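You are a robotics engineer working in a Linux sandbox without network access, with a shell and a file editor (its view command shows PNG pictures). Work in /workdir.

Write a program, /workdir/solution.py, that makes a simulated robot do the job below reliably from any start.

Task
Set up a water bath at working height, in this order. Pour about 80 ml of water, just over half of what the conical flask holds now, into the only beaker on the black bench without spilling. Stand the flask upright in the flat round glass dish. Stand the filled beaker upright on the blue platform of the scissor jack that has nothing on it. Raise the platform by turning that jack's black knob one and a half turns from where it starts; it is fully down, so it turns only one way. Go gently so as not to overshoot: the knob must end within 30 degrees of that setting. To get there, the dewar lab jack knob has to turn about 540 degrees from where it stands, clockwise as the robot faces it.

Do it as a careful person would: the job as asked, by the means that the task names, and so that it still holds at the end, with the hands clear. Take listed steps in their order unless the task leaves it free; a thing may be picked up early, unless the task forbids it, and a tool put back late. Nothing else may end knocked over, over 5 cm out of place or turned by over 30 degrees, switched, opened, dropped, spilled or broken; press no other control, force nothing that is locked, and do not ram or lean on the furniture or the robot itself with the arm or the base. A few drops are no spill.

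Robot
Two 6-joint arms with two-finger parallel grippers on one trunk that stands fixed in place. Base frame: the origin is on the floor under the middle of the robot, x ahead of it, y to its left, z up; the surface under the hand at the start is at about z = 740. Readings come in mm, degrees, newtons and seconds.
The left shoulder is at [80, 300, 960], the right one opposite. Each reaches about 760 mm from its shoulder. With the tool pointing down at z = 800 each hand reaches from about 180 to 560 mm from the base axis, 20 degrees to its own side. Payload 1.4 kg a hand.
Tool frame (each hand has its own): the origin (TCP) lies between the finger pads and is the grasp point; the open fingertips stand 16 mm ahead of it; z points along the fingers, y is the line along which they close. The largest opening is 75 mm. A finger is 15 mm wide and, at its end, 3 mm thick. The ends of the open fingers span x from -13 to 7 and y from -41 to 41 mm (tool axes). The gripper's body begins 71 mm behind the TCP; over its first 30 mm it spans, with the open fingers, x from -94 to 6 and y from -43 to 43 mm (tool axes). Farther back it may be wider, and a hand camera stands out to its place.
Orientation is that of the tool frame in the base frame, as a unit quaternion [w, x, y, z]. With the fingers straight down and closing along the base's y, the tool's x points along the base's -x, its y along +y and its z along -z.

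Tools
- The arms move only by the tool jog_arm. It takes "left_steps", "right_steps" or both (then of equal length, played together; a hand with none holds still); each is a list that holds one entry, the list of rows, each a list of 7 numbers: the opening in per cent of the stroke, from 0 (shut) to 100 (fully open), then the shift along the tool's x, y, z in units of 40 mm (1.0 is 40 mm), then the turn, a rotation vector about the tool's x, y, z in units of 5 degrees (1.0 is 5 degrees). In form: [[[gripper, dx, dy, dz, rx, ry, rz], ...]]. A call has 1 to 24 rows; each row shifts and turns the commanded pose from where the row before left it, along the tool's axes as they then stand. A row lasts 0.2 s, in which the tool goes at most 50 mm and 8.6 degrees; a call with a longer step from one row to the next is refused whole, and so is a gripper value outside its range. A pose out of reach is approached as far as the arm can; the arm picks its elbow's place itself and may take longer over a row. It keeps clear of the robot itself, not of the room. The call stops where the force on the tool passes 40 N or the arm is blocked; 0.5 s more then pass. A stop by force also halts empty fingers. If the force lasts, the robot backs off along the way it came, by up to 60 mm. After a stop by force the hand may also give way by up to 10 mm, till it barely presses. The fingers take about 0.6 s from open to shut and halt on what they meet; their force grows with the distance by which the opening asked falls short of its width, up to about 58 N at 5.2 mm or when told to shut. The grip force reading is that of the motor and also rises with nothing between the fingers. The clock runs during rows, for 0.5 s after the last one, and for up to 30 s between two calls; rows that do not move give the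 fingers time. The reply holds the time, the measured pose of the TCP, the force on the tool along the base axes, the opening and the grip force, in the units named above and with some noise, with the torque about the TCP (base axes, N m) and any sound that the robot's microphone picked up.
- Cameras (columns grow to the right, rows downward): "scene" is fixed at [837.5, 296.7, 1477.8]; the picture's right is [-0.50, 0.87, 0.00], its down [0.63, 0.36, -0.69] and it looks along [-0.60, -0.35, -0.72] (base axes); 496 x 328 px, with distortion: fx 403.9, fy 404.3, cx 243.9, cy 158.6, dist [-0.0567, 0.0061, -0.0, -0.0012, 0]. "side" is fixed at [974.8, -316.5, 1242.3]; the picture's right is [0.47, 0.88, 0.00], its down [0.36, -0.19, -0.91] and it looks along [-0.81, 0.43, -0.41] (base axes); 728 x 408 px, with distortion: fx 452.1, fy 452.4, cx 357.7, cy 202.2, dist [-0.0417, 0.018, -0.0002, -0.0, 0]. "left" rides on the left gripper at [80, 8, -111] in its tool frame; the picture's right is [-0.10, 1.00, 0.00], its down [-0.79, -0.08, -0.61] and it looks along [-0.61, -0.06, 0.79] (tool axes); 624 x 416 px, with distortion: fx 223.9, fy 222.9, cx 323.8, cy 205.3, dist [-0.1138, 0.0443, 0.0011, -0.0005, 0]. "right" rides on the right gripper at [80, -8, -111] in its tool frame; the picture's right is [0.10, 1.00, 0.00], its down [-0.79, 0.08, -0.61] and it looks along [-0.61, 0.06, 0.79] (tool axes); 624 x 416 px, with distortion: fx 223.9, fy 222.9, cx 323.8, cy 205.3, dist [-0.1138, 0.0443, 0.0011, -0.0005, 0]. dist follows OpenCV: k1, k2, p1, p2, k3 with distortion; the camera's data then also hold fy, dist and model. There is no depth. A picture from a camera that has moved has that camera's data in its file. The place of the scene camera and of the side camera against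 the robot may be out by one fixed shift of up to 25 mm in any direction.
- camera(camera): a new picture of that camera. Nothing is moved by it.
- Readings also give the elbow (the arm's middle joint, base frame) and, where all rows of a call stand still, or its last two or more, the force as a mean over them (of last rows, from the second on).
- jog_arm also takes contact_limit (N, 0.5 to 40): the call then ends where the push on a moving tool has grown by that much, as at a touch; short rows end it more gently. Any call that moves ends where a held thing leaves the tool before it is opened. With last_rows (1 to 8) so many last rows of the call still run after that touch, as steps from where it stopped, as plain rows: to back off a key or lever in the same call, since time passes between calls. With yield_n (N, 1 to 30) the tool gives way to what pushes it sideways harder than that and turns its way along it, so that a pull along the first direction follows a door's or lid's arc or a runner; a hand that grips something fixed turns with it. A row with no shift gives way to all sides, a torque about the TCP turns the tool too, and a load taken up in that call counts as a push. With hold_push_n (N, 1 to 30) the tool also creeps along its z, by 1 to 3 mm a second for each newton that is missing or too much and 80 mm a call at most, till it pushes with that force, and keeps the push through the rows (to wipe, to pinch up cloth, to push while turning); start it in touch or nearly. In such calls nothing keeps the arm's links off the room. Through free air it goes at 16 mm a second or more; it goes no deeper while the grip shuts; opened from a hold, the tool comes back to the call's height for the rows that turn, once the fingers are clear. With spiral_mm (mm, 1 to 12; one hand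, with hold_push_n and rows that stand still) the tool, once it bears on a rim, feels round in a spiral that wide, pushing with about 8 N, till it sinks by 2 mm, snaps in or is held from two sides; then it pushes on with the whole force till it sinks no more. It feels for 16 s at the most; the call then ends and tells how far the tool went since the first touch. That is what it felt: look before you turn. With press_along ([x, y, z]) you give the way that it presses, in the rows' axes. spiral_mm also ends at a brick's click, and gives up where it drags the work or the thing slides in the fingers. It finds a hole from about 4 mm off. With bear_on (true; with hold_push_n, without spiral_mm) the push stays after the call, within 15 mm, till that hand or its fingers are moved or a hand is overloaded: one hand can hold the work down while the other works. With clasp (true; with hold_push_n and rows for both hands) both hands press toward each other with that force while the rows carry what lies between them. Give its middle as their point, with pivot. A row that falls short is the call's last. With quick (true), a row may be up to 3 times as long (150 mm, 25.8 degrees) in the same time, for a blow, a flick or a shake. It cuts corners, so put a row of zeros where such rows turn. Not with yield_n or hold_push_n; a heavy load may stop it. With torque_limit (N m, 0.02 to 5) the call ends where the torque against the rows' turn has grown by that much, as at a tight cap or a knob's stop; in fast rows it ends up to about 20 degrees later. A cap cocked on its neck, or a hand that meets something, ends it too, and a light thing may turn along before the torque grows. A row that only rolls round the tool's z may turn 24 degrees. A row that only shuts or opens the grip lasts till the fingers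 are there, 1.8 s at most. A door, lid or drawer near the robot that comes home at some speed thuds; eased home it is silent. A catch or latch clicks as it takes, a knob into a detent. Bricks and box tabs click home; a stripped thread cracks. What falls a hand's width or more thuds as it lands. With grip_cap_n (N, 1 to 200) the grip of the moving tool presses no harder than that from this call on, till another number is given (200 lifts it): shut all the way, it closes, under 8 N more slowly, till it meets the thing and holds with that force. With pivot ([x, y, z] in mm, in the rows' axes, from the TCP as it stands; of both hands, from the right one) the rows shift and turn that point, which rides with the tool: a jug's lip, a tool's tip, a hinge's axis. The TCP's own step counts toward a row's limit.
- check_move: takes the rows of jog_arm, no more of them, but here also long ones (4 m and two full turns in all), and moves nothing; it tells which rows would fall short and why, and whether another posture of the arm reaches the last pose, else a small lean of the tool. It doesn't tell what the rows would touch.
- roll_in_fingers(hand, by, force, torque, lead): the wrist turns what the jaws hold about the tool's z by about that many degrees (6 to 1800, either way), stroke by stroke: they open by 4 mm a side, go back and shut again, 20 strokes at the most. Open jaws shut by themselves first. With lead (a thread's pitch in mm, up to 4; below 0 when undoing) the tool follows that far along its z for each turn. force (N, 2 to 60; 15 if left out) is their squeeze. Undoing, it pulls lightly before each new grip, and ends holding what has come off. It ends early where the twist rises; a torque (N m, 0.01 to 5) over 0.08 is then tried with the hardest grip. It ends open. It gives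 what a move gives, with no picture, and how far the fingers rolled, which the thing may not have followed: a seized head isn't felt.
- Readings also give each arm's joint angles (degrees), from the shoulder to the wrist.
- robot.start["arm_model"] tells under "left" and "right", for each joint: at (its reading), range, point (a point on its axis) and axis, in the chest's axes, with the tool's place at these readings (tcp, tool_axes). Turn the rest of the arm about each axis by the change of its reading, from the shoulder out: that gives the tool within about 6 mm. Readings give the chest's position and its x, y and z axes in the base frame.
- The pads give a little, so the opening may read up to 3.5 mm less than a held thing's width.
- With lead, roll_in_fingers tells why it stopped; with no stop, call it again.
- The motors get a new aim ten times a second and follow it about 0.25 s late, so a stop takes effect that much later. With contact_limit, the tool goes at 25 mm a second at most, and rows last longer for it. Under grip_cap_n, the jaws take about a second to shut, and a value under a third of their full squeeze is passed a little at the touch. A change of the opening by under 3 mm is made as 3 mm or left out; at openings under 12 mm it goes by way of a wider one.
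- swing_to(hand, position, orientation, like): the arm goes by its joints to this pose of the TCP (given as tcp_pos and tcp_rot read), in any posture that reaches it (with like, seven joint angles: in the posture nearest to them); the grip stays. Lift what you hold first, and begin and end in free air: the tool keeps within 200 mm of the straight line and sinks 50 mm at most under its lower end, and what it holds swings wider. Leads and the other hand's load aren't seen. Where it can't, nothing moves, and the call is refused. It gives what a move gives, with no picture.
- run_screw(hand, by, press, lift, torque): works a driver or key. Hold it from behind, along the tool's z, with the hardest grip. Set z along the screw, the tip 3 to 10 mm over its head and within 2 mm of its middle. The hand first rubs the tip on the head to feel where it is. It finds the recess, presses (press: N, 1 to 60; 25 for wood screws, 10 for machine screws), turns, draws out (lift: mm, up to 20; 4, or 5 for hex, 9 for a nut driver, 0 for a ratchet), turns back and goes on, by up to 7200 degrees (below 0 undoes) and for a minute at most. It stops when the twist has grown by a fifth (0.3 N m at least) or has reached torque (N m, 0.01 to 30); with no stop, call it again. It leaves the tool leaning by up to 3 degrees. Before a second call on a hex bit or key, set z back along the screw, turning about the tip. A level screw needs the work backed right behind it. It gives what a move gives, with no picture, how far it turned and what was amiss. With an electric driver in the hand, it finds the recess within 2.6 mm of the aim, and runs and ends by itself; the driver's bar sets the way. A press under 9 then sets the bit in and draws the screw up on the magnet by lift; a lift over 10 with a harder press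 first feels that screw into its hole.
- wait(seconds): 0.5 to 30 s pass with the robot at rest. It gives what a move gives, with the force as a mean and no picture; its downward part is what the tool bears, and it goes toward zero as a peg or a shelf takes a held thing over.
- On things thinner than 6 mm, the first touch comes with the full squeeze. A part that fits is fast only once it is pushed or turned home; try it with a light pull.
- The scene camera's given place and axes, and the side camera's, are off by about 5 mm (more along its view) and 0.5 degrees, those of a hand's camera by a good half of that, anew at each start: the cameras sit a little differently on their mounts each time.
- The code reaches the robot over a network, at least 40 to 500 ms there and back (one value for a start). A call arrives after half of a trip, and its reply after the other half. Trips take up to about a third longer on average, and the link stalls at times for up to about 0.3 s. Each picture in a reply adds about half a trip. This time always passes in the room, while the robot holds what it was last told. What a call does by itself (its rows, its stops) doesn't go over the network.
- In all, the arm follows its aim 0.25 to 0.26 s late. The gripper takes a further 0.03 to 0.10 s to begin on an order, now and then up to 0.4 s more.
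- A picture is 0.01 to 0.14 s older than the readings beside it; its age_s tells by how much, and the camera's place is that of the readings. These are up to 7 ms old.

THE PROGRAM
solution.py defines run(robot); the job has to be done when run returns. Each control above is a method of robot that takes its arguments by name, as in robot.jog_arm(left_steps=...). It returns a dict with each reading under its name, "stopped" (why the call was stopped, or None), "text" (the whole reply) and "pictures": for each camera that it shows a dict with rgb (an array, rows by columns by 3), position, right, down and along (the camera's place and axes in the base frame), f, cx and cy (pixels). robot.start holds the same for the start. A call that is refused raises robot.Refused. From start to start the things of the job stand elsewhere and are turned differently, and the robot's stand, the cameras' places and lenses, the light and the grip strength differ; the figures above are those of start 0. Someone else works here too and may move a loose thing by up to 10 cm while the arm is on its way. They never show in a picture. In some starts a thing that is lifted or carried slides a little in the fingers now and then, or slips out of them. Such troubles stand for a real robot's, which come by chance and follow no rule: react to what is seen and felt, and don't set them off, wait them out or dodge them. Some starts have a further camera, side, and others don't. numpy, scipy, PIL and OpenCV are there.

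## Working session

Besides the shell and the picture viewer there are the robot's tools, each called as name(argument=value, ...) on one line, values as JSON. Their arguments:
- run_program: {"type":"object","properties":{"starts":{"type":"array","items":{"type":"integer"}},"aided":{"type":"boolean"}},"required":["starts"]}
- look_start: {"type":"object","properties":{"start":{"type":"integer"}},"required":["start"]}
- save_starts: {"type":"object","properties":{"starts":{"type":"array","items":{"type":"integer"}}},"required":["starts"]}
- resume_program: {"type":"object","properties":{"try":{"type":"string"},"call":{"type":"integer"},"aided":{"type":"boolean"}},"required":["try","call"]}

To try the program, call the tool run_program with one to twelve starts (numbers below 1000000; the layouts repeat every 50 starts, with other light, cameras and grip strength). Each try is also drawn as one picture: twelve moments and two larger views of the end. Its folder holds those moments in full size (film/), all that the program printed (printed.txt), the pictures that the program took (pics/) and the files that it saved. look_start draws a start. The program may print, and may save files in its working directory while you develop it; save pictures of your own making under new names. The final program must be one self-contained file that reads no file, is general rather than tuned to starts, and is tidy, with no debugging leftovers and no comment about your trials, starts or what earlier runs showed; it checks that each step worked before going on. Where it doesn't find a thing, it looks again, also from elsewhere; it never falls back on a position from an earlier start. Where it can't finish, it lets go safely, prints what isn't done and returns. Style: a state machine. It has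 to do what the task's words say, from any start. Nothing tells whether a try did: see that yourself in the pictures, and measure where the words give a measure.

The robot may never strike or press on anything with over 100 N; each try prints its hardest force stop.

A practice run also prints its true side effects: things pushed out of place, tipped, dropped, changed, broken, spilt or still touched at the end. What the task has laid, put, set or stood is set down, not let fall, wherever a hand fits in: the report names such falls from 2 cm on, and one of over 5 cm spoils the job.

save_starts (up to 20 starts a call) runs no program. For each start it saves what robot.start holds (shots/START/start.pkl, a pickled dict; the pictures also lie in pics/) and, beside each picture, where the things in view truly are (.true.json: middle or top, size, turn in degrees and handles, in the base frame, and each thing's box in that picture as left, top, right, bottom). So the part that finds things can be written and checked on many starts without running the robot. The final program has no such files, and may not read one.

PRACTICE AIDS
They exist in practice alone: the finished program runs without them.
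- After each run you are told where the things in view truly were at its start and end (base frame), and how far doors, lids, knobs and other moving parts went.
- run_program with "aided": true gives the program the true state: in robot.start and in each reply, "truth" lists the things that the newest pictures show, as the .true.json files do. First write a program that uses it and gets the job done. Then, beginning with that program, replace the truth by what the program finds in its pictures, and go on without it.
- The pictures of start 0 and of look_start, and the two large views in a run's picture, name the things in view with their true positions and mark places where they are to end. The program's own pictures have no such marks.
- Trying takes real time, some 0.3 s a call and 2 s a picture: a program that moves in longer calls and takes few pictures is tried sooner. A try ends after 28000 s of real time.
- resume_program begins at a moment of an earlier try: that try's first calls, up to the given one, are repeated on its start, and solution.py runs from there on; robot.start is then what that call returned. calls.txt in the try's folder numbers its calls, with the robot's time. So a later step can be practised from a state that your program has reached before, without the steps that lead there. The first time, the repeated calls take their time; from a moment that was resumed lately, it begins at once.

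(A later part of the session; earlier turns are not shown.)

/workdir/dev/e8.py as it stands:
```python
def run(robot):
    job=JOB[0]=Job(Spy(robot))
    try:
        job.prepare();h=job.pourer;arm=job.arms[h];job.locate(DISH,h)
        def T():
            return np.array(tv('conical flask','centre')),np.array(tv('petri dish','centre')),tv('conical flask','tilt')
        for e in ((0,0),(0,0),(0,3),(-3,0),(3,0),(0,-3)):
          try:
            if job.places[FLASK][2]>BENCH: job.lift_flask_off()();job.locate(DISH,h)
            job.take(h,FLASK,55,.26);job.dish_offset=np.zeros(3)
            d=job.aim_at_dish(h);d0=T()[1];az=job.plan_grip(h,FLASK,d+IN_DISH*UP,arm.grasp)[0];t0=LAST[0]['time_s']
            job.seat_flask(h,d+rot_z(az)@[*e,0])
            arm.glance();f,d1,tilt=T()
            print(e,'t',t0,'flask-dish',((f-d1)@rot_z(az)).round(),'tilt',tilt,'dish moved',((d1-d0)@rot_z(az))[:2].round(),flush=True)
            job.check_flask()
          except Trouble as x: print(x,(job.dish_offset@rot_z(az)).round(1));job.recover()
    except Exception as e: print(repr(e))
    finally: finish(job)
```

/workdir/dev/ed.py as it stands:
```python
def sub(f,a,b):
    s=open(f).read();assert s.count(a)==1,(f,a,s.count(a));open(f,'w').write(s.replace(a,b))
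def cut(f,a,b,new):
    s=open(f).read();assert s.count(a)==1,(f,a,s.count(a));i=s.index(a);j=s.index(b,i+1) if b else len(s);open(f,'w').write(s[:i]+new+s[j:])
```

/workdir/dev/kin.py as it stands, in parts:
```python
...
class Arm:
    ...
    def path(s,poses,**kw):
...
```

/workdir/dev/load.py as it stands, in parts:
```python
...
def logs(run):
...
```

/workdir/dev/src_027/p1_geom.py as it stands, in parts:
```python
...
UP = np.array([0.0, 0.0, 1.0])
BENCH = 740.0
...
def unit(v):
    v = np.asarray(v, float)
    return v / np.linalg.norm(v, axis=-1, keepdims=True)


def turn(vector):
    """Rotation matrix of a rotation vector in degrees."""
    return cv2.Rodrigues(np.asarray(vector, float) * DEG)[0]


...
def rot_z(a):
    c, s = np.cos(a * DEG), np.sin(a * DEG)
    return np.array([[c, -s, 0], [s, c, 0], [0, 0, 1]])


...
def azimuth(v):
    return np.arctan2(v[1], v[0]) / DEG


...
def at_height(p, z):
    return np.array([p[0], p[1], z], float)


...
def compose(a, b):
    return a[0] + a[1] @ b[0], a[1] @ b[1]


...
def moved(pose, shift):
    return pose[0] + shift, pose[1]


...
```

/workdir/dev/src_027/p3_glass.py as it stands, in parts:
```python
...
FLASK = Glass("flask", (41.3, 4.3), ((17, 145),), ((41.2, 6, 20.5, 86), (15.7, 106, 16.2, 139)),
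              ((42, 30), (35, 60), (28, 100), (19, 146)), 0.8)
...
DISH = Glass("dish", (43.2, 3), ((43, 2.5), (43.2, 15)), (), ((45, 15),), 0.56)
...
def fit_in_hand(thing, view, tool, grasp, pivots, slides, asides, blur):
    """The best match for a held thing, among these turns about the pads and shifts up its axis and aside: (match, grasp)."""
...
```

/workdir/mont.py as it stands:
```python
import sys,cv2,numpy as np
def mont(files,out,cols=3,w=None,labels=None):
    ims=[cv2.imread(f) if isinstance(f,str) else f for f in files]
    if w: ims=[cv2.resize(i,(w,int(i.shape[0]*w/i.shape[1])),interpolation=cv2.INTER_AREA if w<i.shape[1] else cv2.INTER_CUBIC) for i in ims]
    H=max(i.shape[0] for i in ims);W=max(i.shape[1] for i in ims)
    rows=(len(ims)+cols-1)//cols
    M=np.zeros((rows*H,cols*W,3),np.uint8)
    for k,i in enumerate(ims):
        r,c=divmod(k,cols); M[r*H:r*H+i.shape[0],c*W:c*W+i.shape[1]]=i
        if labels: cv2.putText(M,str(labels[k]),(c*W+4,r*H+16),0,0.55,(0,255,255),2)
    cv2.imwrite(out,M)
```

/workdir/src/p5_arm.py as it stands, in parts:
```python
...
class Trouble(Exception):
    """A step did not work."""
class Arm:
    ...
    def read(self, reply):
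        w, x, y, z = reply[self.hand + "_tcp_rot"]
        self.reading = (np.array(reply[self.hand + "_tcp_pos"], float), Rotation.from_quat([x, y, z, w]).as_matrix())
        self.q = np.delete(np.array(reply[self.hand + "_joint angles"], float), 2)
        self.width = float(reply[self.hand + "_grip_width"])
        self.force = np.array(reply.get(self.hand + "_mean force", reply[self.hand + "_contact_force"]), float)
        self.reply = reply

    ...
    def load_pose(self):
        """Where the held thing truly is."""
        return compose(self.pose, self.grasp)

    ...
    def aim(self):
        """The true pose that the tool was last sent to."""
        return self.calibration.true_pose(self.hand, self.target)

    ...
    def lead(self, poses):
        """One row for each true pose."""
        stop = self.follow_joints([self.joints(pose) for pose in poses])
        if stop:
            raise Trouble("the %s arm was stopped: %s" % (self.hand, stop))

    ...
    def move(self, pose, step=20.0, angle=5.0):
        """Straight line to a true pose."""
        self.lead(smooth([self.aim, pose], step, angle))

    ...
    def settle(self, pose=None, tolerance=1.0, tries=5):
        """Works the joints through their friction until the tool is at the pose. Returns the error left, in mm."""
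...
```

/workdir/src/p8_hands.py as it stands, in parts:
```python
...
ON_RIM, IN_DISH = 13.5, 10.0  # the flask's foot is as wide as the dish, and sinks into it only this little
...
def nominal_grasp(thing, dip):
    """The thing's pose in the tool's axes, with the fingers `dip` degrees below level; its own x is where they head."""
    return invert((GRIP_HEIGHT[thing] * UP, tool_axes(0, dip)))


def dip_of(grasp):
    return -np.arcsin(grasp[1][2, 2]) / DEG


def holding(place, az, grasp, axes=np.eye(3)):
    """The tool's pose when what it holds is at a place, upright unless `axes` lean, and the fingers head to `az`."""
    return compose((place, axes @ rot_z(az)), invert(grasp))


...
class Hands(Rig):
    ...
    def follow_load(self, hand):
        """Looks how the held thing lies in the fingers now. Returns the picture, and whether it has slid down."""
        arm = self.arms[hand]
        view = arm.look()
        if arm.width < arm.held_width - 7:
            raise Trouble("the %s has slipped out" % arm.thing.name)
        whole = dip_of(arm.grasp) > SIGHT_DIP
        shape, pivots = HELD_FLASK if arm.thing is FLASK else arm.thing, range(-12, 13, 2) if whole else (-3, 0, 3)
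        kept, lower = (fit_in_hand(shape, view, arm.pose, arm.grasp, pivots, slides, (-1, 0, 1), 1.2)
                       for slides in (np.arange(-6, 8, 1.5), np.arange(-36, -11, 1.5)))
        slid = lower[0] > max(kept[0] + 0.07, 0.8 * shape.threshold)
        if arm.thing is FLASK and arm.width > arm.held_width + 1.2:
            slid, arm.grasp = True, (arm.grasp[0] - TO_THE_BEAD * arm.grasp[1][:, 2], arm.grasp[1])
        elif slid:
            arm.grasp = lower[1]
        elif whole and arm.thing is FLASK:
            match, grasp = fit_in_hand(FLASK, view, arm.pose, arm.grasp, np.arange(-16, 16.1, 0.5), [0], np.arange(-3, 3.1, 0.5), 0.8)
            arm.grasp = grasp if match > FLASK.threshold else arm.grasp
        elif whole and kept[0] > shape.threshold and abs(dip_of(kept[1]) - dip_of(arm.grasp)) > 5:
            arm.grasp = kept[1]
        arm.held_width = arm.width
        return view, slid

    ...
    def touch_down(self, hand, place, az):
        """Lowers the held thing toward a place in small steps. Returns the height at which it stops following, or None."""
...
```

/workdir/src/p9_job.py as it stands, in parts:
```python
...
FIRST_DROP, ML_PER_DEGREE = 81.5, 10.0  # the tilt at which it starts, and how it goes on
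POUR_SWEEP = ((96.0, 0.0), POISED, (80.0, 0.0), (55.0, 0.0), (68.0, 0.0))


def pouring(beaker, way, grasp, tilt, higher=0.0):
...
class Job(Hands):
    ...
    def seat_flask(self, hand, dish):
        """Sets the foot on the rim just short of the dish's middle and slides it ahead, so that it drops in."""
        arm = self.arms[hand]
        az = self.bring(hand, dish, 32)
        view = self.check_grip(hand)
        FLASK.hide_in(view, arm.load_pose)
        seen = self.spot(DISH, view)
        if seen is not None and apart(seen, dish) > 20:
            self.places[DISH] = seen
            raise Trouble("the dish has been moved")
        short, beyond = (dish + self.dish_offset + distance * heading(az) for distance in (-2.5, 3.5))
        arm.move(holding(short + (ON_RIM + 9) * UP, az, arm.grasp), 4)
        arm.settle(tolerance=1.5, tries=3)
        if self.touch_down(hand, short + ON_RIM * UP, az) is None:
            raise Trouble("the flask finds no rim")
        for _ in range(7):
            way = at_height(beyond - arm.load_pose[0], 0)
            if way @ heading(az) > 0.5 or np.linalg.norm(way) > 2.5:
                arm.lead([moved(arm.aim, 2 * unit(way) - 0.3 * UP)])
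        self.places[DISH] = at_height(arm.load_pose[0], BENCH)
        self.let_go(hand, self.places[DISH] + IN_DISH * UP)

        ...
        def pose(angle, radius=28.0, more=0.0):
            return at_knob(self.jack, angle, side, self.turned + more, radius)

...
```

run_program(starts=[27,31,5], aided=true)

```text
start 27: the program ran to its end; ended at 670 s after 462 calls; force stops 0; side effects: none; picture: runs/029_start27/film.png
truly, at the start (base frame, mm): conical flask middle [442.0, -248.0, 812.0], turned -51.0 degrees; lab beaker middle [621.0, 216.0, 787.0], turned -76.0 degrees; petri dish middle [225.0, -190.0, 747.0], turned 148.0 degrees; dewar lab jack top top [587.0, -92.0, 796.0], turned -135.0 degrees; dewar lab jack knob middle [518.0, -23.0, 768.0], turned to -0.0 degrees (shut 0.0, open 5040.0); soapy water tray middle [338.0, -409.0, 761.0], turned -135.0 degrees; ultrasonic cleaner start key middle [538.0, -457.0, 815.0], slid to -0.0 (shut 0.0, open 2.0); foam pad middle [480.0, -528.0, 882.0]; slit foam collar middle [480.0, -532.0, 907.0]; ultrasonic cleaner lid middle [471.0, -536.0, 867.0], turned to -0.0 degrees (shut 0.0, open 100.0); ultrasonic cleaner middle [479.0, -541.0, 802.0], turned -136.0 degrees; spare lead plug middle [584.0, -453.0, 748.0], turned -135.0 degrees; dewar lab jack platform middle [587.0, -92.0, 793.0], slid to -0.0 (shut 0.0, open 126.0); dewar lab jack upper outer arm middle [609.0, -114.0, 779.0], turned to -0.0 degrees (shut -2.0, open 62.0); dewar lab jack upper inner arm middle [565.0, -70.0, 779.0], turned to -0.0 degrees (shut -2.0, open 62.0); dewar lab jack lower outer arm middle [618.0, -123.0, 764.0], turned to -0.0 degrees (shut -2.0, open 62.0)
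truly, at the end (base frame, mm): conical flask middle [233.0, -187.0, 824.0], turned -172.0 degrees; lab beaker middle [621.0, 216.0, 787.0], turned -76.0 degrees; petri dish middle [231.0, -189.0, 747.0], turned 149.0 degrees; dewar lab jack top top [587.0, -92.0, 796.0], turned -135.0 degrees; dewar lab jack knob middle [518.0, -23.0, 768.0], turned to -0.0 degrees (shut 0.0, open 5040.0); slit foam collar middle [480.0, -532.0, 907.0]; foam pad middle [480.0, -528.0, 882.0]; ultrasonic cleaner lid middle [471.0, -536.0, 867.0], turned to -0.0 degrees (shut 0.0, open 100.0); ultrasonic cleaner start key middle [538.0, -457.0, 815.0], slid to -0.0 (shut 0.0, open 2.0); soapy water tray middle [338.0, -409.0, 761.0], turned -135.0 degrees; ultrasonic cleaner middle [479.0, -541.0, 802.0], turned -136.0 degrees; spare lead plug middle [584.0, -453.0, 748.0], turned -135.0 degrees; lower rod holder bolt middle [627.0, -699.0, 1075.0], turned to 0.0 degrees (shut 0.0, open 360.0); lower rod holder middle [601.0, -725.0, 1078.0], slid to 0.0 (shut 0.0, open 170.0); method sheet middle [664.0, -375.0, 740.0], its own corners [[639.0, -219.0, 740.0], [509.0, -346.0, 740.0], [688.0, -530.0, 740.0], [818.0, -404.0, 740.0]], 100% lying open; dewar lab jack platform middle [587.0, -92.0, 793.0], slid to -0.0 (shut 0.0, open 126.0)
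truly, parts that move: dewar lab jack knob turns from 0 (shut) to 5040 (open) degrees: -0 at the start, -0 to -0 on the way, -0 at the end; ultrasonic cleaner start key slides from 0 (shut) to 2 (open) mm: -0 at the start, -0 to -0 on the way, -0 at the end; ultrasonic cleaner lid turns from 0 (shut) to 100 (open) degrees: -0 at the start, -0 to -0 on the way, -0 at the end; dewar lab jack platform slides from 0 (shut) to 126 (open) mm: -0 at the start, -0 to -0 on the way, -0 at the end; dewar lab jack upper outer arm turns from -2 (shut) to 62 (open) degrees: -0 at the start, -0 to -0 on the way, -0 at the end; dewar lab jack upper inner arm turns from -2 (shut) to 62 (open) degrees: -0 at the start, -0 to -0 on the way, -0 at the end; dewar lab jack lower outer arm turns from -2 (shut) to 62 (open) degrees: -0 at the start, -0 to -0 on the way, -0 at the end; dewar lab jack lower inner arm turns from -2 (shut) to 62 (open) degrees: -0 at the start, -0 to -0 on the way, -0 at the end
(0, 0) t 98.4 flask-dish [ 0.  0. 77.] tilt 1 dish moved [1. 1.]
the flask has slid in the fingers [0. 0. 0.]
(0, 3) t 289.6 flask-dish [ 1. -2. 77.] tilt 5 dish moved [1. 0.]
(-3, 0) t 397.4 flask-dish [ 7.  2. 76.] tilt 11 dish moved [2. 1.]
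the flask does not sit in the dish [4.  0.3 0. ]
(3, 0) t 512.4 flask-dish [ 0. -3. 77.] tilt 5 dish moved [3. 0.]
the flask does not sit in the dish [ 1.1 -3.9  0. ]
(0, -3) t 630.0 flask-dish [ 2.  2. 77.] tilt 5 dish moved [0. 0.]
the flask does not sit in the dish [2.3 3.3 0. ]

start 31: the program ran to its end; ended at 743 s after 461 calls; force stops 0; side effects: none; picture: runs/029_start31/film.png
truly, at the start (base frame, mm): conical flask middle [419.0, -253.0, 812.0], turned 15.0 degrees; lab beaker middle [590.0, 184.0, 787.0], turned 108.0 degrees; petri dish middle [221.0, -98.0, 747.0], turned 16.0 degrees; dewar lab jack top top [516.0, -92.0, 796.0], turned -135.0 degrees; dewar lab jack knob middle [448.0, -23.0, 768.0], turned to -0.0 degrees (shut 0.0, open 5040.0); soapy water tray middle [267.0, -409.0, 761.0], turned -135.0 degrees; ultrasonic cleaner start key middle [467.0, -457.0, 815.0], slid to -0.0 (shut 0.0, open 2.0); foam pad middle [409.0, -528.0, 882.0]; slit foam collar middle [409.0, -532.0, 907.0]; ultrasonic cleaner lid middle [400.0, -536.0, 867.0], turned to -0.0 degrees (shut 0.0, open 100.0); ultrasonic cleaner middle [408.0, -541.0, 802.0], turned -136.0 degrees; spare lead plug middle [513.0, -453.0, 748.0], turned -135.0 degrees; dewar lab jack platform middle [516.0, -92.0, 793.0], slid to -0.0 (shut 0.0, open 126.0); dewar lab jack upper outer arm middle [539.0, -114.0, 779.0], turned to -0.0 degrees (shut -2.0, open 62.0); dewar lab jack upper inner arm middle [494.0, -70.0, 779.0], turned to -0.0 degrees (shut -2.0, open 62.0); dewar lab jack lower outer arm middle [547.0, -123.0, 764.0], turned to -0.0 degrees (shut -2.0, open 62.0)
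truly, at the end (base frame, mm): conical flask middle [229.0, -86.0, 824.0], turned -27.0 degrees; lab beaker middle [590.0, 184.0, 787.0], turned 108.0 degrees; petri dish middle [229.0, -85.0, 747.0], turned 23.0 degrees; dewar lab jack top top [516.0, -92.0, 796.0], turned -135.0 degrees; dewar lab jack knob middle [448.0, -23.0, 768.0], turned to -0.0 degrees (shut 0.0, open 5040.0); slit foam collar middle [409.0, -532.0, 907.0]; foam pad middle [409.0, -528.0, 882.0]; ultrasonic cleaner lid middle [400.0, -536.0, 867.0], turned to -0.0 degrees (shut 0.0, open 100.0); ultrasonic cleaner start key middle [467.0, -457.0, 815.0], slid to -0.0 (shut 0.0, open 2.0); ultrasonic cleaner middle [408.0, -541.0, 802.0], turned -136.0 degrees; soapy water tray middle [267.0, -409.0, 761.0], turned -135.0 degrees; spare lead plug middle [513.0, -453.0, 748.0], turned -135.0 degrees; lower rod holder bolt middle [556.0, -699.0, 1075.0], turned to 0.0 degrees (shut 0.0, open 360.0); method sheet middle [593.0, -375.0, 740.0], its own corners [[568.0, -219.0, 740.0], [438.0, -346.0, 740.0], [617.0, -530.0, 740.0], [748.0, -404.0, 740.0]], 100% lying open; lower rod holder middle [530.0, -725.0, 1078.0], slid to 0.0 (shut 0.0, open 170.0); dewar lab jack platform middle [516.0, -92.0, 793.0], slid to -0.0 (shut 0.0, open 126.0)
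truly, parts that move: dewar lab jack knob turns from 0 (shut) to 5040 (open) degrees: -0 at the start, -0 to -0 on the way, -0 at the end; ultrasonic cleaner start key slides from 0 (shut) to 2 (open) mm: -0 at the start, -0 to -0 on the way, -0 at the end; ultrasonic cleaner lid turns from 0 (shut) to 100 (open) degrees: -0 at the start, -0 to -0 on the way, -0 at the end; dewar lab jack platform slides from 0 (shut) to 126 (open) mm: -0 at the start, -0 to -0 on the way, -0 at the end; dewar lab jack upper outer arm turns from -2 (shut) to 62 (open) degrees: -0 at the start, -0 to -0 on the way, -0 at the end; dewar lab jack upper inner arm turns from -2 (shut) to 62 (open) degrees: -0 at the start, -0 to -0 on the way, -0 at the end; dewar lab jack lower outer arm turns from -2 (shut) to 62 (open) degrees: -0 at the start, -0 to -0 on the way, -0 at the end; dewar lab jack lower inner arm turns from -2 (shut) to 62 (open) degrees: -0 at the start, -0 to -0 on the way, -0 at the end
(0, 0) t 96.4 flask-dish [ 0.  1. 77.] tilt 1 dish moved [3. 2.]
(0, 0) t 216.4 flask-dish [ 1. -1. 77.] tilt 3 dish moved [0. 1.]
(0, 3) t 329.0 flask-dish [ 2. -2. 77.] tilt 6 dish moved [0. 0.]
the flask does not sit in the dish [ 3.7 -1.5  0. ]
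(-3, 0) t 459.9 flask-dish [ 3.  1. 77.] tilt 8 dish moved [0. 0.]
the flask does not sit in the dish [3.8 1.4 0. ]
(3, 0) t 590.8 flask-dish [-1.  1. 77.] tilt 2 dish moved [6. 3.]
(0, -3) t 703.9 flask-dish [-1. -1. 77.] tilt 1 dish moved [ 4. -0.]

start 5: the program ran to its end; ended at 661 s after 436 calls; force stops 0; side effects: none; picture: runs/029_start5/film.png
truly, at the start (base frame, mm): conical flask middle [480.0, -227.0, 812.0], turned -93.0 degrees; lab beaker middle [373.0, 280.0, 787.0], turned -162.0 degrees; petri dish middle [272.0, -323.0, 747.0], turned 167.0 degrees; dewar lab jack top top [480.0, 0.0, 796.0], turned -90.0 degrees; dewar lab jack knob middle [383.0, 0.0, 768.0], turned to -0.0 degrees (shut 0.0, open 5040.0); lid middle [540.0, 360.0, 829.0], turned -90.0 degrees; silica sand jar middle [540.0, 360.0, 786.0], turned -90.0 degrees; lid middle [540.0, 440.0, 829.0], turned -90.0 degrees; soapy water tray middle [528.0, -400.0, 761.0], turned -90.0 degrees; silica gel jar middle [540.0, 440.0, 786.0], turned -90.0 degrees; wiping cloth middle [357.0, 478.0, 741.0], its own corners [[234.0, 604.0, 741.0], [230.0, 365.0, 741.0], [471.0, 358.0, 741.0], [476.0, 597.0, 741.0]], 100% lying open; front organiser lid middle [647.0, 277.0, 896.0], turned to -0.0 degrees (shut 0.0, open 100.0); second organiser lid middle [704.0, 277.0, 896.0], turned to -0.0 degrees (shut 0.0, open 100.0); ultrasonic cleaner start key middle [704.0, -293.0, 815.0], slid to -0.0 (shut 0.0, open 2.0); dewar lab jack thrust collar middle [390.0, 0.0, 768.0], slid to -0.0 (shut -2.0, open 70.0); dewar lab jack platform middle [480.0, 0.0, 793.0], slid to -0.0 (shut 0.0, open 126.0)
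truly, at the end (base frame, mm): conical flask middle [275.0, -329.0, 824.0], turned 76.0 degrees; lab beaker middle [373.0, 280.0, 787.0], turned -162.0 degrees; petri dish middle [275.0, -328.0, 747.0], turned 168.0 degrees; dewar lab jack top top [480.0, 0.0, 796.0], turned -90.0 degrees; dewar lab jack knob middle [383.0, 0.0, 768.0], turned to -0.0 degrees (shut 0.0, open 5040.0); lid middle [540.0, 360.0, 829.0], turned -90.0 degrees; lid middle [540.0, 440.0, 829.0], turned -90.0 degrees; front organiser lid middle [647.0, 277.0, 896.0], turned to -0.0 degrees (shut 0.0, open 100.0); silica sand jar middle [540.0, 360.0, 786.0], turned -90.0 degrees; silica gel jar middle [540.0, 440.0, 786.0], turned -90.0 degrees; soapy water tray middle [528.0, -400.0, 761.0], turned -90.0 degrees; slit foam collar middle [715.0, -386.0, 907.0]; second organiser lid middle [704.0, 277.0, 896.0], turned to -0.0 degrees (shut 0.0, open 100.0); foam pad middle [712.0, -384.0, 882.0]; ultrasonic cleaner lid middle [712.0, -396.0, 867.0], turned to -0.0 degrees (shut 0.0, open 100.0); wiping cloth middle [357.0, 478.0, 741.0], its own corners [[234.0, 604.0, 741.0], [230.0, 365.0, 741.0], [471.0, 358.0, 741.0], [476.0, 597.0, 741.0]], 100% lying open
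truly, parts that move: dewar lab jack knob turns from 0 (shut) to 5040 (open) degrees: -0 at the start, -0 to -0 on the way, -0 at the end; front organiser lid turns from 0 (shut) to 100 (open) degrees: -0 at the start, -0 to -0 on the way, -0 at the end; second organiser lid turns from 0 (shut) to 100 (open) degrees: -0 at the start, -0 to -0 on the way, -0 at the end; ultrasonic cleaner start key slides from 0 (shut) to 2 (open) mm: -0 at the start, -0 to -0 on the way, -0 at the end; dewar lab jack thrust collar slides from -2 (shut) to 70 (open) mm: -0 at the start, -0 to -0 on the way, -0 at the end; dewar lab jack platform slides from 0 (shut) to 126 (open) mm: -0 at the start, -0 to -0 on the way, -0 at the end; dewar lab jack lower inner arm turns from -2 (shut) to 62 (open) degrees: -0 at the start, -0 to -0 on the way, -0 at the end; dewar lab jack upper outer arm turns from -2 (shut) to 62 (open) degrees: -0 at the start, -0 to -0 on the way, -0 at the end
(0, 0) t 101.8 flask-dish [-1.  1. 77.] tilt 3 dish moved [ 0. -1.]
(0, 0) t 212.8 flask-dish [ 1.  0. 77.] tilt 5 dish moved [0. 0.]
the flask has slid in the fingers [0. 0. 0.]
(-3, 0) t 391.3 flask-dish [ 4.  0. 76.] tilt 9 dish moved [0. 0.]
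the flask does not sit in the dish [4.  0.2 0. ]
(3, 0) t 505.1 flask-dish [ 1. -1. 77.] tilt 3 dish moved [3. 0.]
(0, -3) t 617.0 flask-dish [ 1. -1. 77.] tilt 3 dish moved [ 2. -2.]
```

```bash
cd /workdir; cat > dev/q3.py <<'EOF'
exec(open('/workdir/dev/load.py').read())
for run in sys.argv[1:]:
  D=logs(run);d0=None;out=[]
  for r in D['q']:
    if ('seat_flask' in r['tag']) and 'carry' not in r['tag']:
        T={t['name']:t for t in r['truth']};f,d=T['conical flask'],T['petri dish']
        if r['grasp'] is not None: p,R=compose(r['pose'],r['grasp']);a,_=compose(r['aim'],r['grasp']);az=azimuth(R[:,0])
        if d0 is None or r['t']-tl>15: d0=np.array(d['centre']);az0=az;print('\n--',run,'%.0f'%r['t'],end=' ');on=False;p0=None
        tl=r['t'];Z=rot_z(az0);ft=np.array(f['centre'])-72.4*R[:,2]
        if 'touch' in r['tag']: on=True;last=None
        if not on: continue
        if p0 is None: p0=p.copy()
        e=(p-at_height(p0,BENCH))@Z;fd=(ft-at_height(d['centre'],BENCH))@Z;dd=(d['centre']-d0)@Z
        if 'touch' in r['tag']: td='T'
        else: td=r['tag'].split('/')[-1][0]
        if r['n']>5 and td=='l': continue
        print('%s[%.0f,%.0f z%.1f p%.0f|%.0f,%.0f|d%.0f,%.0f|t%d]'%(td,*e,(p-a)[2],fd[0],fd[1],dd[0],dd[1],f['tilt']),end=' ')
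EOF
python3 dev/q3.py 029_start27 029_start31 029_start5; grep -h -B8 "slid" runs/029_start27/trace.txt runs/029_start5/trace.txt | cut -c1-150 | head -40; grep -h LEAN runs/029*/trace.txt
```

```text
-- 029_start27 105 T[0,0 z19.9 p0|-4,1|d0,0|t1] T[-1,-1 z17.3 p1|-5,1|d0,0|t1] T[-0,-1 z16.9 p3|-5,-0|d-0,1|t1] s[1,-0 z16.6 p3|-4,-0|d-0,1|t1] s[5,-0 z14.3 p1|0,-0|d-0,1|t1] s[5,-0 z14.0 p1|0,0|d-0,1|t1] s[6,-0 z14.1 p2|1,0|d-0,1|t1] l[5,-0 z14.2 p0|-0,-0|d1,1|t1] l[5,-0 z14.2 p0|-0,-0|d1,1|t1] 
-- 029_start27 296 T[0,0 z19.7 p0|-5,2|d0,0|t0] T[-1,-1 z17.1 p1|-6,0|d0,0|t0] T[-0,-1 z15.3 p2|-6,2|d0,0|t0] T[-0,-1 z15.1 p5|-5,2|d0,0|t0] s[0,0 z14.6 p4|-6,2|d0,0|t0] s[1,0 z14.6 p5|-5,2|d0,0|t0] s[5,2 z14.5 p5|-2,4|d1,0|t0] l[4,2 z14.7 p0|-2,3|d1,0|t1] l[4,2 z14.7 p0|1,-1|d1,0|t5] 
-- 029_start27 404 T[0,0 z19.7 p0|-8,-2|d0,0|t1] T[-0,-1 z16.6 p0|-8,-2|d0,0|t1] T[-0,-0 z16.0 p3|-8,-2|d0,0|t1] s[1,-0 z15.9 p3|-9,-1|d1,0|t1] s[1,-0 z15.8 p3|-9,-2|d1,1|t1] s[2,0 z15.4 p3|-8,-2|d1,1|t0] s[3,0 z15.3 p3|-7,-2|d1,1|t0] s[4,0 z14.9 p3|-7,-2|d1,1|t1] s[6,0 z14.7 p3|-6,-2|d2,1|t1] l[4,1 z15.5 p1|-7,-2|d2,1|t2] l[4,1 z15.5 p1|4,2|d2,1|t10] 
-- 029_start27 519 T[0,0 z19.9 p0|-4,2|d0,0|t0] T[1,1 z17.0 p1|-4,4|d0,0|t1] T[1,2 z15.2 p2|-4,4|d0,0|t1] T[1,2 z15.1 p5|-4,4|d0,0|t1] s[2,2 z14.9 p5|-2,4|d0,0|t0] s[2,2 z14.9 p5|-2,4|d0,0|t0] s[4,2 z14.5 p5|-1,5|d0,0|t1] s[5,2 z14.5 p5|-2,5|d1,0|t1] s[5,2 z14.6 p6|-1,5|d1,0|t1] s[6,2 z14.2 p6|-2,4|d2,0|t1] s[7,2 z13.9 p6|-0,4|d3,1|t2] l[5,2 z14.3 p0|-2,3|d3,1|t2] l[5,2 z14.3 p0|-1,-0|d3,1|t5] 
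-- 029_start27 637 T[0,0 z18.8 p-1|-6,-5|d0,0|t2] T[1,0 z16.8 p0|-6,-5|d0,0|t2] T[1,1 z16.5 p3|-6,-5|d0,0|t2] s[2,1 z16.1 p3|-5,-4|d0,0|t2] s[4,0 z15.6 p3|-4,-4|d0,0|t1] s[5,1 z15.4 p3|-3,-4|d0,0|t0] s[7,1 z15.4 p3|-3,-4|d0,0|t0] l[6,0 z15.5 p0|-2,-4|d0,0|t0] l[6,0 z15.5 p0|1,3|d0,0|t5] 
-- 029_start31 101 T[0,0 z18.6 p-1|-2,2|d0,0|t1] T[2,0 z15.8 p-1|-1,3|d0,0|t0] T[3,-0 z14.7 p1|2,2|d0,0|t1] T[3,-1 z14.1 p4|1,1|d0,1|t1] s[4,-1 z14.4 p4|1,1|d0,1|t1] s[5,-1 z14.2 p4|1,1|d2,1|t1] s[7,-0 z14.1 p5|1,0|d3,2|t1] l[5,-0 z13.7 p-0|1,0|d3,2|t1] l[5,-0 z13.7 p-0|1,0|d3,2|t1] 
-- 029_start31 222 T[0,0 z17.8 p-2|-9,0|d0,0|t1] T[3,1 z16.0 p-1|-7,2|d0,0|t1] T[2,1 z14.4 p1|-7,2|d0,0|t1] T[5,3 z14.3 p4|-5,4|d0,0|t1] s[5,3 z14.1 p4|-4,3|d0,1|t1] s[9,3 z14.0 p4|-1,3|d0,1|t1] s[9,3 z14.2 p5|-1,3|d0,1|t0] l[8,5 z13.7 p-0|-1,3|d0,1|t0] l[8,5 z13.7 p-0|1,0|d0,1|t3] 
-- 029_start31 334 T[0,0 z19.6 p0|-5,4|d0,0|t1] T[0,0 z17.1 p1|-4,4|d0,0|t1] T[2,1 z16.3 p3|-3,5|d0,0|t1] s[4,2 z16.2 p3|-1,5|d0,0|t0] s[6,1 z16.1 p3|0,6|d0,0|t0] l[4,3 z16.0 p-0|-2,6|d0,0|t1] l[4,3 z16.0 p-0|2,-2|d0,0|t6] 
-- 029_start31 465 T[0,0 z19.2 p-0|-9,-3|d0,0|t1] T[-0,-0 z15.4 p-1|-9,-3|d0,0|t1] T[1,1 z14.3 p1|-7,-3|d-1,0|t0] T[4,1 z13.6 p3|-5,-2|d0,0|t1] s[7,2 z13.3 p3|-4,-2|d0,0|t2] l[6,2 z13.2 p-0|-4,-2|d0,0|t2] l[6,2 z13.2 p-0|3,1|d0,0|t8] 
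-- 029_start31 596 T[0,0 z19.5 p0|-2,3|d0,0|t1] T[1,0 z17.5 p1|-1,4|d0,0|t2] T[2,-0 z15.3 p2|0,3|d0,0|t2] T[3,-1 z13.9 p3|1,2|d0,0|t2] T[6,1 z13.1 p6|1,2|d4,2|t2] s[8,1 z12.7 p5|0,1|d6,3|t2] l[7,2 z12.9 p0|0,1|d6,3|t2] l[7,2 z12.9 p0|0,1|d6,3|t2] 
-- 029_start31 709 T[0,0 z19.5 p-0|-4,0|d0,0|t0] T[0,0 z16.5 p-0|-3,-0|d0,0|t0] T[1,1 z14.6 p1|-2,1|d0,0|t1] T[3,1 z13.5 p3|0,1|d0,0|t1] s[5,0 z13.3 p3|0,0|d1,0|t1] s[6,-0 z13.4 p3|0,1|d1,0|t1] s[8,-0 z13.1 p4|0,-0|d4,-0|t1] l[7,1 z13.1 p0|0,1|d4,-0|t1] l[7,1 z13.1 p0|-0,-0|d4,-0|t1] 
-- 029_start5 112 T[0,0 z20.3 p1|-3,-1|d0,0|t1] T[1,2 z18.9 p2|-2,1|d0,0|t2] T[3,2 z17.6 p4|-1,0|d0,0|t2] T[3,2 z17.3 p7|-0,1|d0,0|t2] s[4,1 z17.6 p7|1,0|d0,0|t2] s[4,1 z17.5 p8|1,1|d0,0|t2] s[5,1 z17.4 p8|1,-0|d1,1|t2] s[5,2 z17.9 p9|-0,1|d1,0|t2] s[5,2 z17.9 p9|-0,1|d1,0|t3] l[5,3 z17.8 p-0|-1,1|d1,0|t3] l[5,3 z17.8 p-0|-1,1|d1,0|t3] 
-- 029_start5 218 T[0,0 z20.2 p1|-3,-2|d0,0|t1] T[-0,-0 z16.7 p0|-3,-2|d0,0|t1] T[-0,-0 z14.4 p1|-3,-2|d0,0|t1] T[1,0 z14.3 p4|-2,-1|d0,0|t2] s[3,0 z14.0 p4|-1,-2|d0,0|t3] s[6,1 z12.7 p3|1,-1|d0,0|t4] l[5,2 z12.6 p-0|1,-1|d0,0|t4] l[5,2 z12.6 p-0|2,0|d0,0|t5] 
-- 029_start5 397 T[0,0 z21.2 p2|-5,-1|d0,0|t1] T[0,0 z16.9 p0|-5,-1|d0,0|t1] T[0,-0 z15.0 p1|-5,-1|d0,0|t1] T[1,-0 z14.4 p4|-5,-1|d0,0|t1] s[4,-0 z14.0 p4|-3,-1|d0,0|t2] s[6,-0 z14.0 p4|-2,-0|d0,0|t3] l[4,1 z14.2 p0|-3,-1|d0,0|t4] l[4,1 z14.2 p0|7,1|d0,0|t11] 
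-- 029_start5 510 T[0,0 z19.5 p-0|2,2|d0,0|t1] T[-0,-0 z16.9 p0|1,1|d0,0|t1] T[-0,-1 z14.6 p1|1,0|d1,1|t1] T[-0,-1 z14.3 p4|0,1|d1,0|t1] s[2,-1 z14.1 p4|2,1|d1,0|t1] s[3,-1 z14.2 p4|1,1|d1,0|t1] s[5,-2 z14.8 p5|2,0|d3,1|t3] l[3,-2 z14.7 p-0|0,-2|d3,1|t3] l[3,-2 z14.7 p-0|0,-0|d3,1|t3] 
-- 029_start5 622 T[0,0 z21.0 p2|-2,-3|d0,0|t1] T[-0,-1 z18.1 p2|-3,-4|d0,0|t1] T[0,1 z14.8 p1|-2,-2|d0,0|t1] T[2,3 z12.7 p2|1,0|d0,0|t1] T[2,3 z12.4 p5|1,0|d0,0|t1] s[4,2 z12.6 p5|1,1|d1,-1|t1] s[4,2 z12.7 p6|1,1|d1,-1|t2] s[4,2 z12.7 p6|1,2|d1,-1|t2] s[4,2 z12.9 p7|1,2|d1,-1|t2] s[5,2 z12.9 p7|1,2|d2,-1|t2] s[6,2 z13.2 p7|2,2|d2,-1|t3] s[6,3 z13.1 p8|1,2|d3,-1|t3] l[6,3 z13.6 p0|1,3|d3,-2|t4] l[6,3 z13.6 p0|0,4|d3,-2|t3]     192 spot ['flask'] -> [ 325.61 -134.7   740.  ] 
  208 FIT flask foot shift [-3.9  1.   4.5] ddip -2.0 m 1.04 true tilt 0
  208 FIT flask foot shift [  4.5   1.  -11.9] ddip 2.0 m 0.67 true tilt 0
  208 FIT flask foot shift [0.  1.5 0. ] ddip 0.0 m 1.21 true tilt 0
  208 check_grip ['right'] ->  [(34.9, np.float64(54.7))]
208 take ['right', 'flask', 55] -> None [(34.9, np.float64(54.7))]
  213 FIT flask foot shift [-17.1  -1.   -4.9] ddip -8.0 m 0.49 true tilt 2
  213 FIT flask foot shift [ 10.4   1.  -31.1] ddip 4.0 m 0.62 true tilt 2
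  213 check_grip !! Trouble('the flask has slid in the fingers')
213 aim_at_dish !! Trouble('the flask has slid in the fingers')
--
    288 let_go ['right'] -> None [('conical', [310.0, -218.0, 812.0], 0), ('lab bea', [373.0, 280.0, 787.0], 0), ('petri d', [274.0, -324.0, 747.0], 0
  288 stand ['right'] -> None 
288 put_flask_back [] -> next_step 
  292 spot ['dish'] -> [ 261.57 -327.7   740.  ] 
292 locate ['dish', 'right'] -> [ 261.57 -327.7   740.  ] 
    297 spot ['flask'] -> [ 296.64 -220.51  740.  ] 
  312 FIT flask foot shift [-24.7   0.   -0.6] ddip -12.0 m 0.32 true tilt 2
  312 FIT flask foot shift [ 10.4   0.  -32.6] ddip 4.0 m 0.69 true tilt 2
  312 check_grip !! Trouble('the flask has slid in the fingers')
312 take !! Trouble('the flask has slid in the fingers')
134 LEAN m 1.11 [ 221.61 -182.92  750.  ] [1. 3. 0.] true 1
323 LEAN m 1.08 [ 223.67 -182.1   750.  ] [3. 4. 0.] true 5
436 LEAN m 1.07 [ 219.35 -182.15  750.  ] [ 0. 12.  0.] true 11
550 LEAN m 1.06 [ 229.92 -180.2   750.  ] [5. 1. 0.] true 5
664 LEAN m 1.07 [ 226.24 -188.52  750.  ] [-6.  5.  0.] true 5
127 LEAN m 1.16 [222.2  -96.64 750.  ] [-3.  0.  0.] true 1
247 LEAN m 1.10 [219.51 -93.86 750.  ] [-1.  3.  0.] true 3
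359 LEAN m 1.09 [218.34 -92.16 750.  ] [0. 6. 0.] true 6
489 LEAN m 1.11 [215.98 -99.87 750.  ] [-9.  7.  0.] true 8
621 LEAN m 1.13 [225.19 -87.31 750.  ] [-2.  0.  0.] true 2
738 LEAN m 1.13 [228.41 -86.46 750.  ] [0. 0. 0.] true 1
141 LEAN m 1.10 [ 263.17 -328.04  750.  ] [ 0. -1.  0.] true 3
246 LEAN m 1.12 [ 258.32 -324.45  750.  ] [3. 4. 0.] true 5
426 LEAN m 1.13 [ 256.61 -323.4   750.  ] [7. 7. 0.] true 9
539 LEAN m 1.12 [ 260.62 -327.06  750.  ] [3. 3. 0.] true 3
656 LEAN m 1.13 [ 264.29 -329.74  750.  ] [3. 1. 0.] true 3
```

```bash
cd /workdir; cat > dev/tmp.py <<'EOF'
exec(open('/workdir/dev/load.py').read())
for run in ('029_start27','029_start31','029_start5'):
    D=logs(run);print(run)
    for l in D['views']:
        if l['thing']=='flask' and l['t']<480 and dip_of(l['grasp'])>40:
            v=l['v'];p,R=l['pose'];T=turn(v.slack[3:]);tool=(v.p+T@(p-(v.p-v.slack[:3])),T@R)
            g=nominal_grasp(FLASK,55)
            m,g1=fit_in_hand(FLASK,v,tool,g,np.arange(-8,8.1,.5),np.arange(-6,7,2),np.arange(-5,5.1,.5),.8)
            f=compose(tool,g1);f0=compose(l['pose'],g1);Z=rot_z(azimuth(f[1][:,0]))
            print('%4.0f %-22s'%(l['t'],l['tag'][-22:]),'slack',(v.slack[:3]@Z).round(1),(v.slack[3:]@Z).round(1),'foot by slack',((f[0]-f0[0])@Z).round(1),'grasp',((g1[0]-g[0])@g[1]).round(1),'%.1f m %.2f'%(dip_of(g1),m))
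EOF
python3 dev/tmp.py
```

```text
029_start27
  92 take/check_grip        slack [-1.   0.   1.1] [0.  0.1 0.1] foot by slack [-1.1  0.3  1. ] grasp [-2. -1.  2.] 54.0 m 1.29
  98 aim_at_dish/check_grip slack [-0.   0.4 -0.2] [0.  0.1 0.1] foot by slack [-0.3  0.8 -0.4] grasp [ 0.  -0.5  0. ] 55.0 m 1.32
 105 seat_flask/check_grip  slack [-0.4 -0.6  0.2] [ 0.1 -0.  -0.1] foot by slack [-0.4 -0.7  0.2] grasp [ 1.  2. -2.] 55.5 m 0.42
 166 take/check_grip        slack [-0.3 -0.5 -0.4] [ 0.   0.1 -0.2] foot by slack [-0.5 -0.8 -0.5] grasp [-5.8 -2.   6.2] 52.0 m 0.48
 171 flask_back/stand/lower slack [0. 0. 0.] [0. 0. 0.] foot by slack [0. 0. 0.] grasp [ 0.  -0.5  6. ] 55.0 m 1.35
 208 take/check_grip        slack [0. 0. 0.] [0. 0. 0.] foot by slack [0. 0. 0.] grasp [-2.9  1.5  4. ] 53.5 m 1.26
 213 aim_at_dish/check_grip slack [ 0.2  0.8 -0.1] [0.  0.  0.3] foot by slack [ 0.1  1.5 -0.1] grasp [-14.9  -0.5  -5.1] 48.0 m 0.51
 220 /free_hand/stand/lower slack [0. 0. 0.] [0. 0. 0.] foot by slack [0. 0. 0.] grasp [ 2.1  2.5 -4. ] 56.0 m 0.63
 285 take/check_grip        slack [0. 0. 0.] [0. 0. 0.] foot by slack [0. 0. 0.] grasp [-2.9  1.   4. ] 53.5 m 1.23
 290 aim_at_dish/check_grip slack [ 0.1  0.8 -0.2] [0.1 0.  0.2] foot by slack [-0.   1.4 -0.2] grasp [-4.9  0.5  4.1] 52.5 m 1.19
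 296 seat_flask/check_grip  slack [-0.3 -0.5  0.1] [ 0.   0.  -0.1] foot by slack [-0.3 -0.8 -0. ] grasp [13.9  2.5  2.8] 62.0 m 0.43
 351 take/check_grip        slack [-0.6 -0.1 -0.5] [ 0.1  0.1 -0. ] foot by slack [-0.9  0.1 -0.7] grasp [1.  1.5 6. ] 55.5 m 0.51
 356 flask_back/stand/lower slack [0. 0. 0.] [0. 0. 0.] foot by slack [0. 0. 0.] grasp [-3.8  0.5  6.1] 53.0 m 1.28
 393 take/check_grip        slack [0. 0. 0.] [0. 0. 0.] foot by slack [0. 0. 0.] grasp [-2.9 -1.   4. ] 53.5 m 1.29
 397 aim_at_dish/check_grip slack [ 0.1  0.8 -0.2] [0.1 0.1 0.2] foot by slack [-0.2  1.6 -0.4] grasp [-2.9 -0.5  4. ] 53.5 m 1.30
 404 seat_flask/check_grip  slack [-0.3 -0.4  0.2] [ 0.   0.  -0.1] foot by slack [-0.4 -0.6  0.1] grasp [-0.   3.5 -6. ] 55.0 m 0.38
 461 take/check_grip        slack [-0.  -0.6 -0.1] [ 0.   0.1 -0.1] foot by slack [-0.2 -0.8 -0.2] grasp [-2.9 -1.5  6. ] 53.5 m 1.25
 468 flask_back/stand/lower slack [-0.8  0.2  0.2] [0.  0.  0.2] foot by slack [-0.9  0.7  0.1] grasp [-3.8 -2.   6.1] 53.0 m 1.15
029_start31
  91 take/check_grip        slack [-0.5 -0.4  1.2] [-0.1  0.1  0. ] foot by slack [-0.9 -0.5  0.9] grasp [0.  2.5 2. ] 55.0 m 1.34
  96 aim_at_dish/check_grip slack [-0.4  0.2  0.3] [ 0.   0.1 -0. ] foot by slack [-0.7  0.2  0.1] grasp [0. 4. 2.] 55.0 m 1.35
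 101 seat_flask/check_grip  slack [ 0.4 -0.4  0.7] [-0.1  0.   0. ] foot by slack [ 0.4 -0.6  0.7] grasp [3.9 2.  4.1] 57.0 m 0.52
 158 take/check_grip        slack [-0.  -0.1  0.3] [0.1 0.  0. ] foot by slack [-0.2  0.1  0.2] grasp [-2.9  0.5  6. ] 53.5 m 0.81
 164 flask_back/stand/lower slack [-1.1 -0.2  0.3] [ 0.1 -0.   0. ] foot by slack [-1.1  0.1  0.4] grasp [-5.9  0.   4.2] 52.0 m 1.20
 208 take/check_grip        slack [-0.6 -0.8  0.1] [ 0.   0.  -0.2] foot by slack [-0.6 -1.2  0. ] grasp [-3. -1.  0.] 53.5 m 1.21
 216 aim_at_dish/check_grip slack [-0.3  2.   0.5] [0.  0.1 0.3] foot by slack [-0.7  2.9  0.3] grasp [-2.   0.5  2. ] 54.0 m 1.25
 222 seat_flask/check_grip  slack [-0.  -0.   0.3] [-0.1  0.   0.1] foot by slack [-0.2 -0.   0.2] grasp [ 6.  -0.5  2.2] 58.0 m 0.50
 279 take/check_grip        slack [ 0.2 -0.2  0. ] [0.1 0.  0. ] foot by slack [ 0.1  0.  -0. ] grasp [-1.9  0.5  6. ] 54.0 m 0.81
 284 flask_back/stand/lower slack [ 1.7 -0.9  0.1] [0.2 0.1 0.2] foot by slack [ 1.5  0.1 -0. ] grasp [-4.8  1.   6.1] 52.5 m 1.29
 324 take/check_grip        slack [ 1.1 -0.9  0. ] [0.1 0.2 0.1] foot by slack [ 0.6 -0.5 -0.4] grasp [-5.9 -0.5  4.2] 52.0 m 1.21
 329 aim_at_dish/check_grip slack [0. 0. 0.] [0. 0. 0.] foot by slack [0. 0. 0.] grasp [-5.   1.   2.1] 52.5 m 1.23
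 334 seat_flask/check_grip  slack [0.2 0.  0.2] [0. 0. 0.] foot by slack [0.1 0.2 0.2] grasp [ 1. -1.  2.] 55.5 m 0.75
 387 take/check_grip        slack [ 0.2 -0.1  0.1] [ 0.   0.1 -0.1] foot by slack [-0.1 -0.3 -0.1] grasp [-6.8  2.5  4.2] 51.5 m 0.93
 396 flask_back/stand/lower slack [-1.1 -0.3  0.2] [ 0.  -0.   0.1] foot by slack [-1.1 -0.1  0.3] grasp [-10.9   2.    2.5] 49.5 m 0.50
 451 take/check_grip        slack [-0.9 -0.3 -0.3] [-0. -0.  0.] foot by slack [-0.9 -0.3 -0.2] grasp [-12.7   1.    4.7] 48.5 m 0.46
 460 aim_at_dish/check_grip slack [0. 0. 0.] [0. 0. 0.] foot by slack [0. 0. 0.] grasp [-3.9  0.5  4.1] 53.0 m 1.29
 465 seat_flask/check_grip  slack [-0.2  0.1  0.4] [-0.1  0.   0.1] foot by slack [-0.3  0.1  0.3] grasp [ 1.9 -1.5  6. ] 56.0 m 0.51
029_start5
  95 take/check_grip        slack [-1.4 -0.1  0.3] [-0.1  0.2  0.2] foot by slack [-1.9  0.1 -0.1] grasp [-4.   1.   2.1] 53.0 m 1.30
 102 aim_at_dish/check_grip slack [-0.1  0.   0.1] [ 0. -0.  0.] foot by slack [-0.1  0.2  0.1] grasp [-3.1  2.  -2. ] 53.5 m 1.34
 112 seat_flask/check_grip  slack [0. 0. 0.] [0. 0. 0.] foot by slack [0. 0. 0.] grasp [ 3.2  2.5 -6. ] 56.5 m 1.21
 164 take/check_grip        slack [0. 0. 0.] [0. 0. 0.] foot by slack [0. 0. 0.] grasp [-7.7  2.   6.3] 51.0 m 1.25
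 170 flask_back/stand/lower slack [-0.3 -0.5  0.3] [ 0.1  0.1 -0.1] foot by slack [-0.4 -0.6  0.1] grasp [-16.1   2.    1.1] 47.0 m 0.83
 207 take/check_grip        slack [-0.3 -0.5 -0.1] [-0.   0.1 -0. ] foot by slack [-0.4 -0.6 -0.2] grasp [-2.9  1.5  6. ] 53.5 m 1.33
 213 aim_at_dish/check_grip slack [-0.  -0.6  0. ] [ 0.1  0.  -0.2] foot by slack [-0.1 -0.8 -0. ] grasp [-1.9  1.   6. ] 54.0 m 1.29
 218 seat_flask/check_grip  slack [0. 0. 0.] [0. 0. 0.] foot by slack [0. 0. 0.] grasp [1. 1. 2.] 55.5 m 1.28
 270 take/check_grip        slack [0. 0. 0.] [0. 0. 0.] foot by slack [0. 0. 0.] grasp [-3.9  1.   4.1] 53.0 m 1.31
 276 flask_back/stand/lower slack [ 0.1 -0.3  0.3] [ 0.   0.1 -0.1] foot by slack [-0.1 -0.4  0.1] grasp [-5.1  1.   0.1] 52.5 m 1.31
 312 take/check_grip        slack [-0.5  0.1 -0.2] [0.  0.1 0. ] foot by slack [-0.8  0.3 -0.4] grasp [14.6  3.  -3.1] 62.0 m 0.38
 318 /free_hand/stand/lower slack [-0.2  0.2 -0.2] [0.1 0.1 0.1] foot by slack [-0.6  0.7 -0.5] grasp [12.5  3.  -3.3] 61.0 m 0.40
 386 take/check_grip        slack [ 0.2 -0.1 -0. ] [-0.1  0.  -0.1] foot by slack [ 0.1 -0.5 -0.1] grasp [-2.9  0.   4. ] 53.5 m 1.33
 391 aim_at_dish/check_grip slack [ 0.1 -0.6  0.1] [ 0.1  0.  -0.1] foot by slack [ 0.  -0.7  0. ] grasp [-2.9  0.   4. ] 53.5 m 1.33
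 397 seat_flask/check_grip  slack [0. 0. 0.] [0. 0. 0.] foot by slack [0. 0. 0.] grasp [-2.  1.  4.] 54.0 m 1.27
 452 take/check_grip        slack [0. 0. 0.] [0. 0. 0.] foot by slack [0. 0. 0.] grasp [-8.8  1.5  4.3] 50.5 m 1.22
 458 flask_back/stand/lower slack [-0.2 -0.2 -0.1] [-0.   0.  -0.1] foot by slack [-0.3 -0.3 -0.2] grasp [-10.5   0.5   6.5] 49.5 m 1.18
```

```bash
cd /workdir; cat > /tmp/ed1.py <<'EOF'
exec(open('/workdir/dev/ed.py').read())
H='/workdir/src/p8_hands.py';J='/workdir/src/p9_job.py'
sub(H,"0.8 * shape.threshold)","0.65 * shape.threshold)")
sub(J,"(68.0, 0.0))\n","(68.0, 0.0))\nZIGZAG = np.array([(-2, 0, 0), (0.5, 3, 0), (3, -3, 0), (5.5, 2, 0), (9, 0, 0)])  # mm ahead and aside of the dish's middle\n")
cut(J,"        short, beyond = ","        self.places[DISH] = at_height(arm.load_pose[0], BENCH)",'''        path = dish + self.dish_offset + ZIGZAG @ rot_z(az).T
        arm.move(holding(path[0] + (ON_RIM + 9) * UP, az, arm.grasp), 4)
        arm.settle(tolerance=2, tries=2)
        if self.touch_down(hand, path[0] + ON_RIM * UP, az) is None:
            raise Trouble("the flask finds no rim")
        for start, goal in zip(path, path[1:]):
            for _ in range(7):
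                way, press = at_height(goal - arm.load_pose[0], 0), arm.pose[0][2] - arm.aim[0][2]
                if way @ unit(goal - start) > 0.7:
                    arm.lead([moved(arm.aim, 2 * unit(way) + np.clip(press - 3.5, -1, 1) * UP)])
''')
sub(J,"Sets the foot on the rim just short of the dish's middle and slides it ahead, so that it drops in.","Sets the foot lightly on the rim and slides it across the middle; once it has dropped in, the dish goes along.")
EOF
python3 /tmp/ed1.py; sed -i 's/for e in ((0,0),(0,0),(0,3),(-3,0),(3,0),(0,-3)):/for e in ((0,0),(0,3),(-3,0),(3,0),(0,-3)):/' dev/e8.py; ./build.sh e8; OMP_NUM_THREADS=1 python3 dev/dry.py 'range(0,50,25)' 2>&1 | tail -1
```

```text
ok 2 of 2 moved ['0'] knob views [28, 28] cpu max 3 t max 574
```

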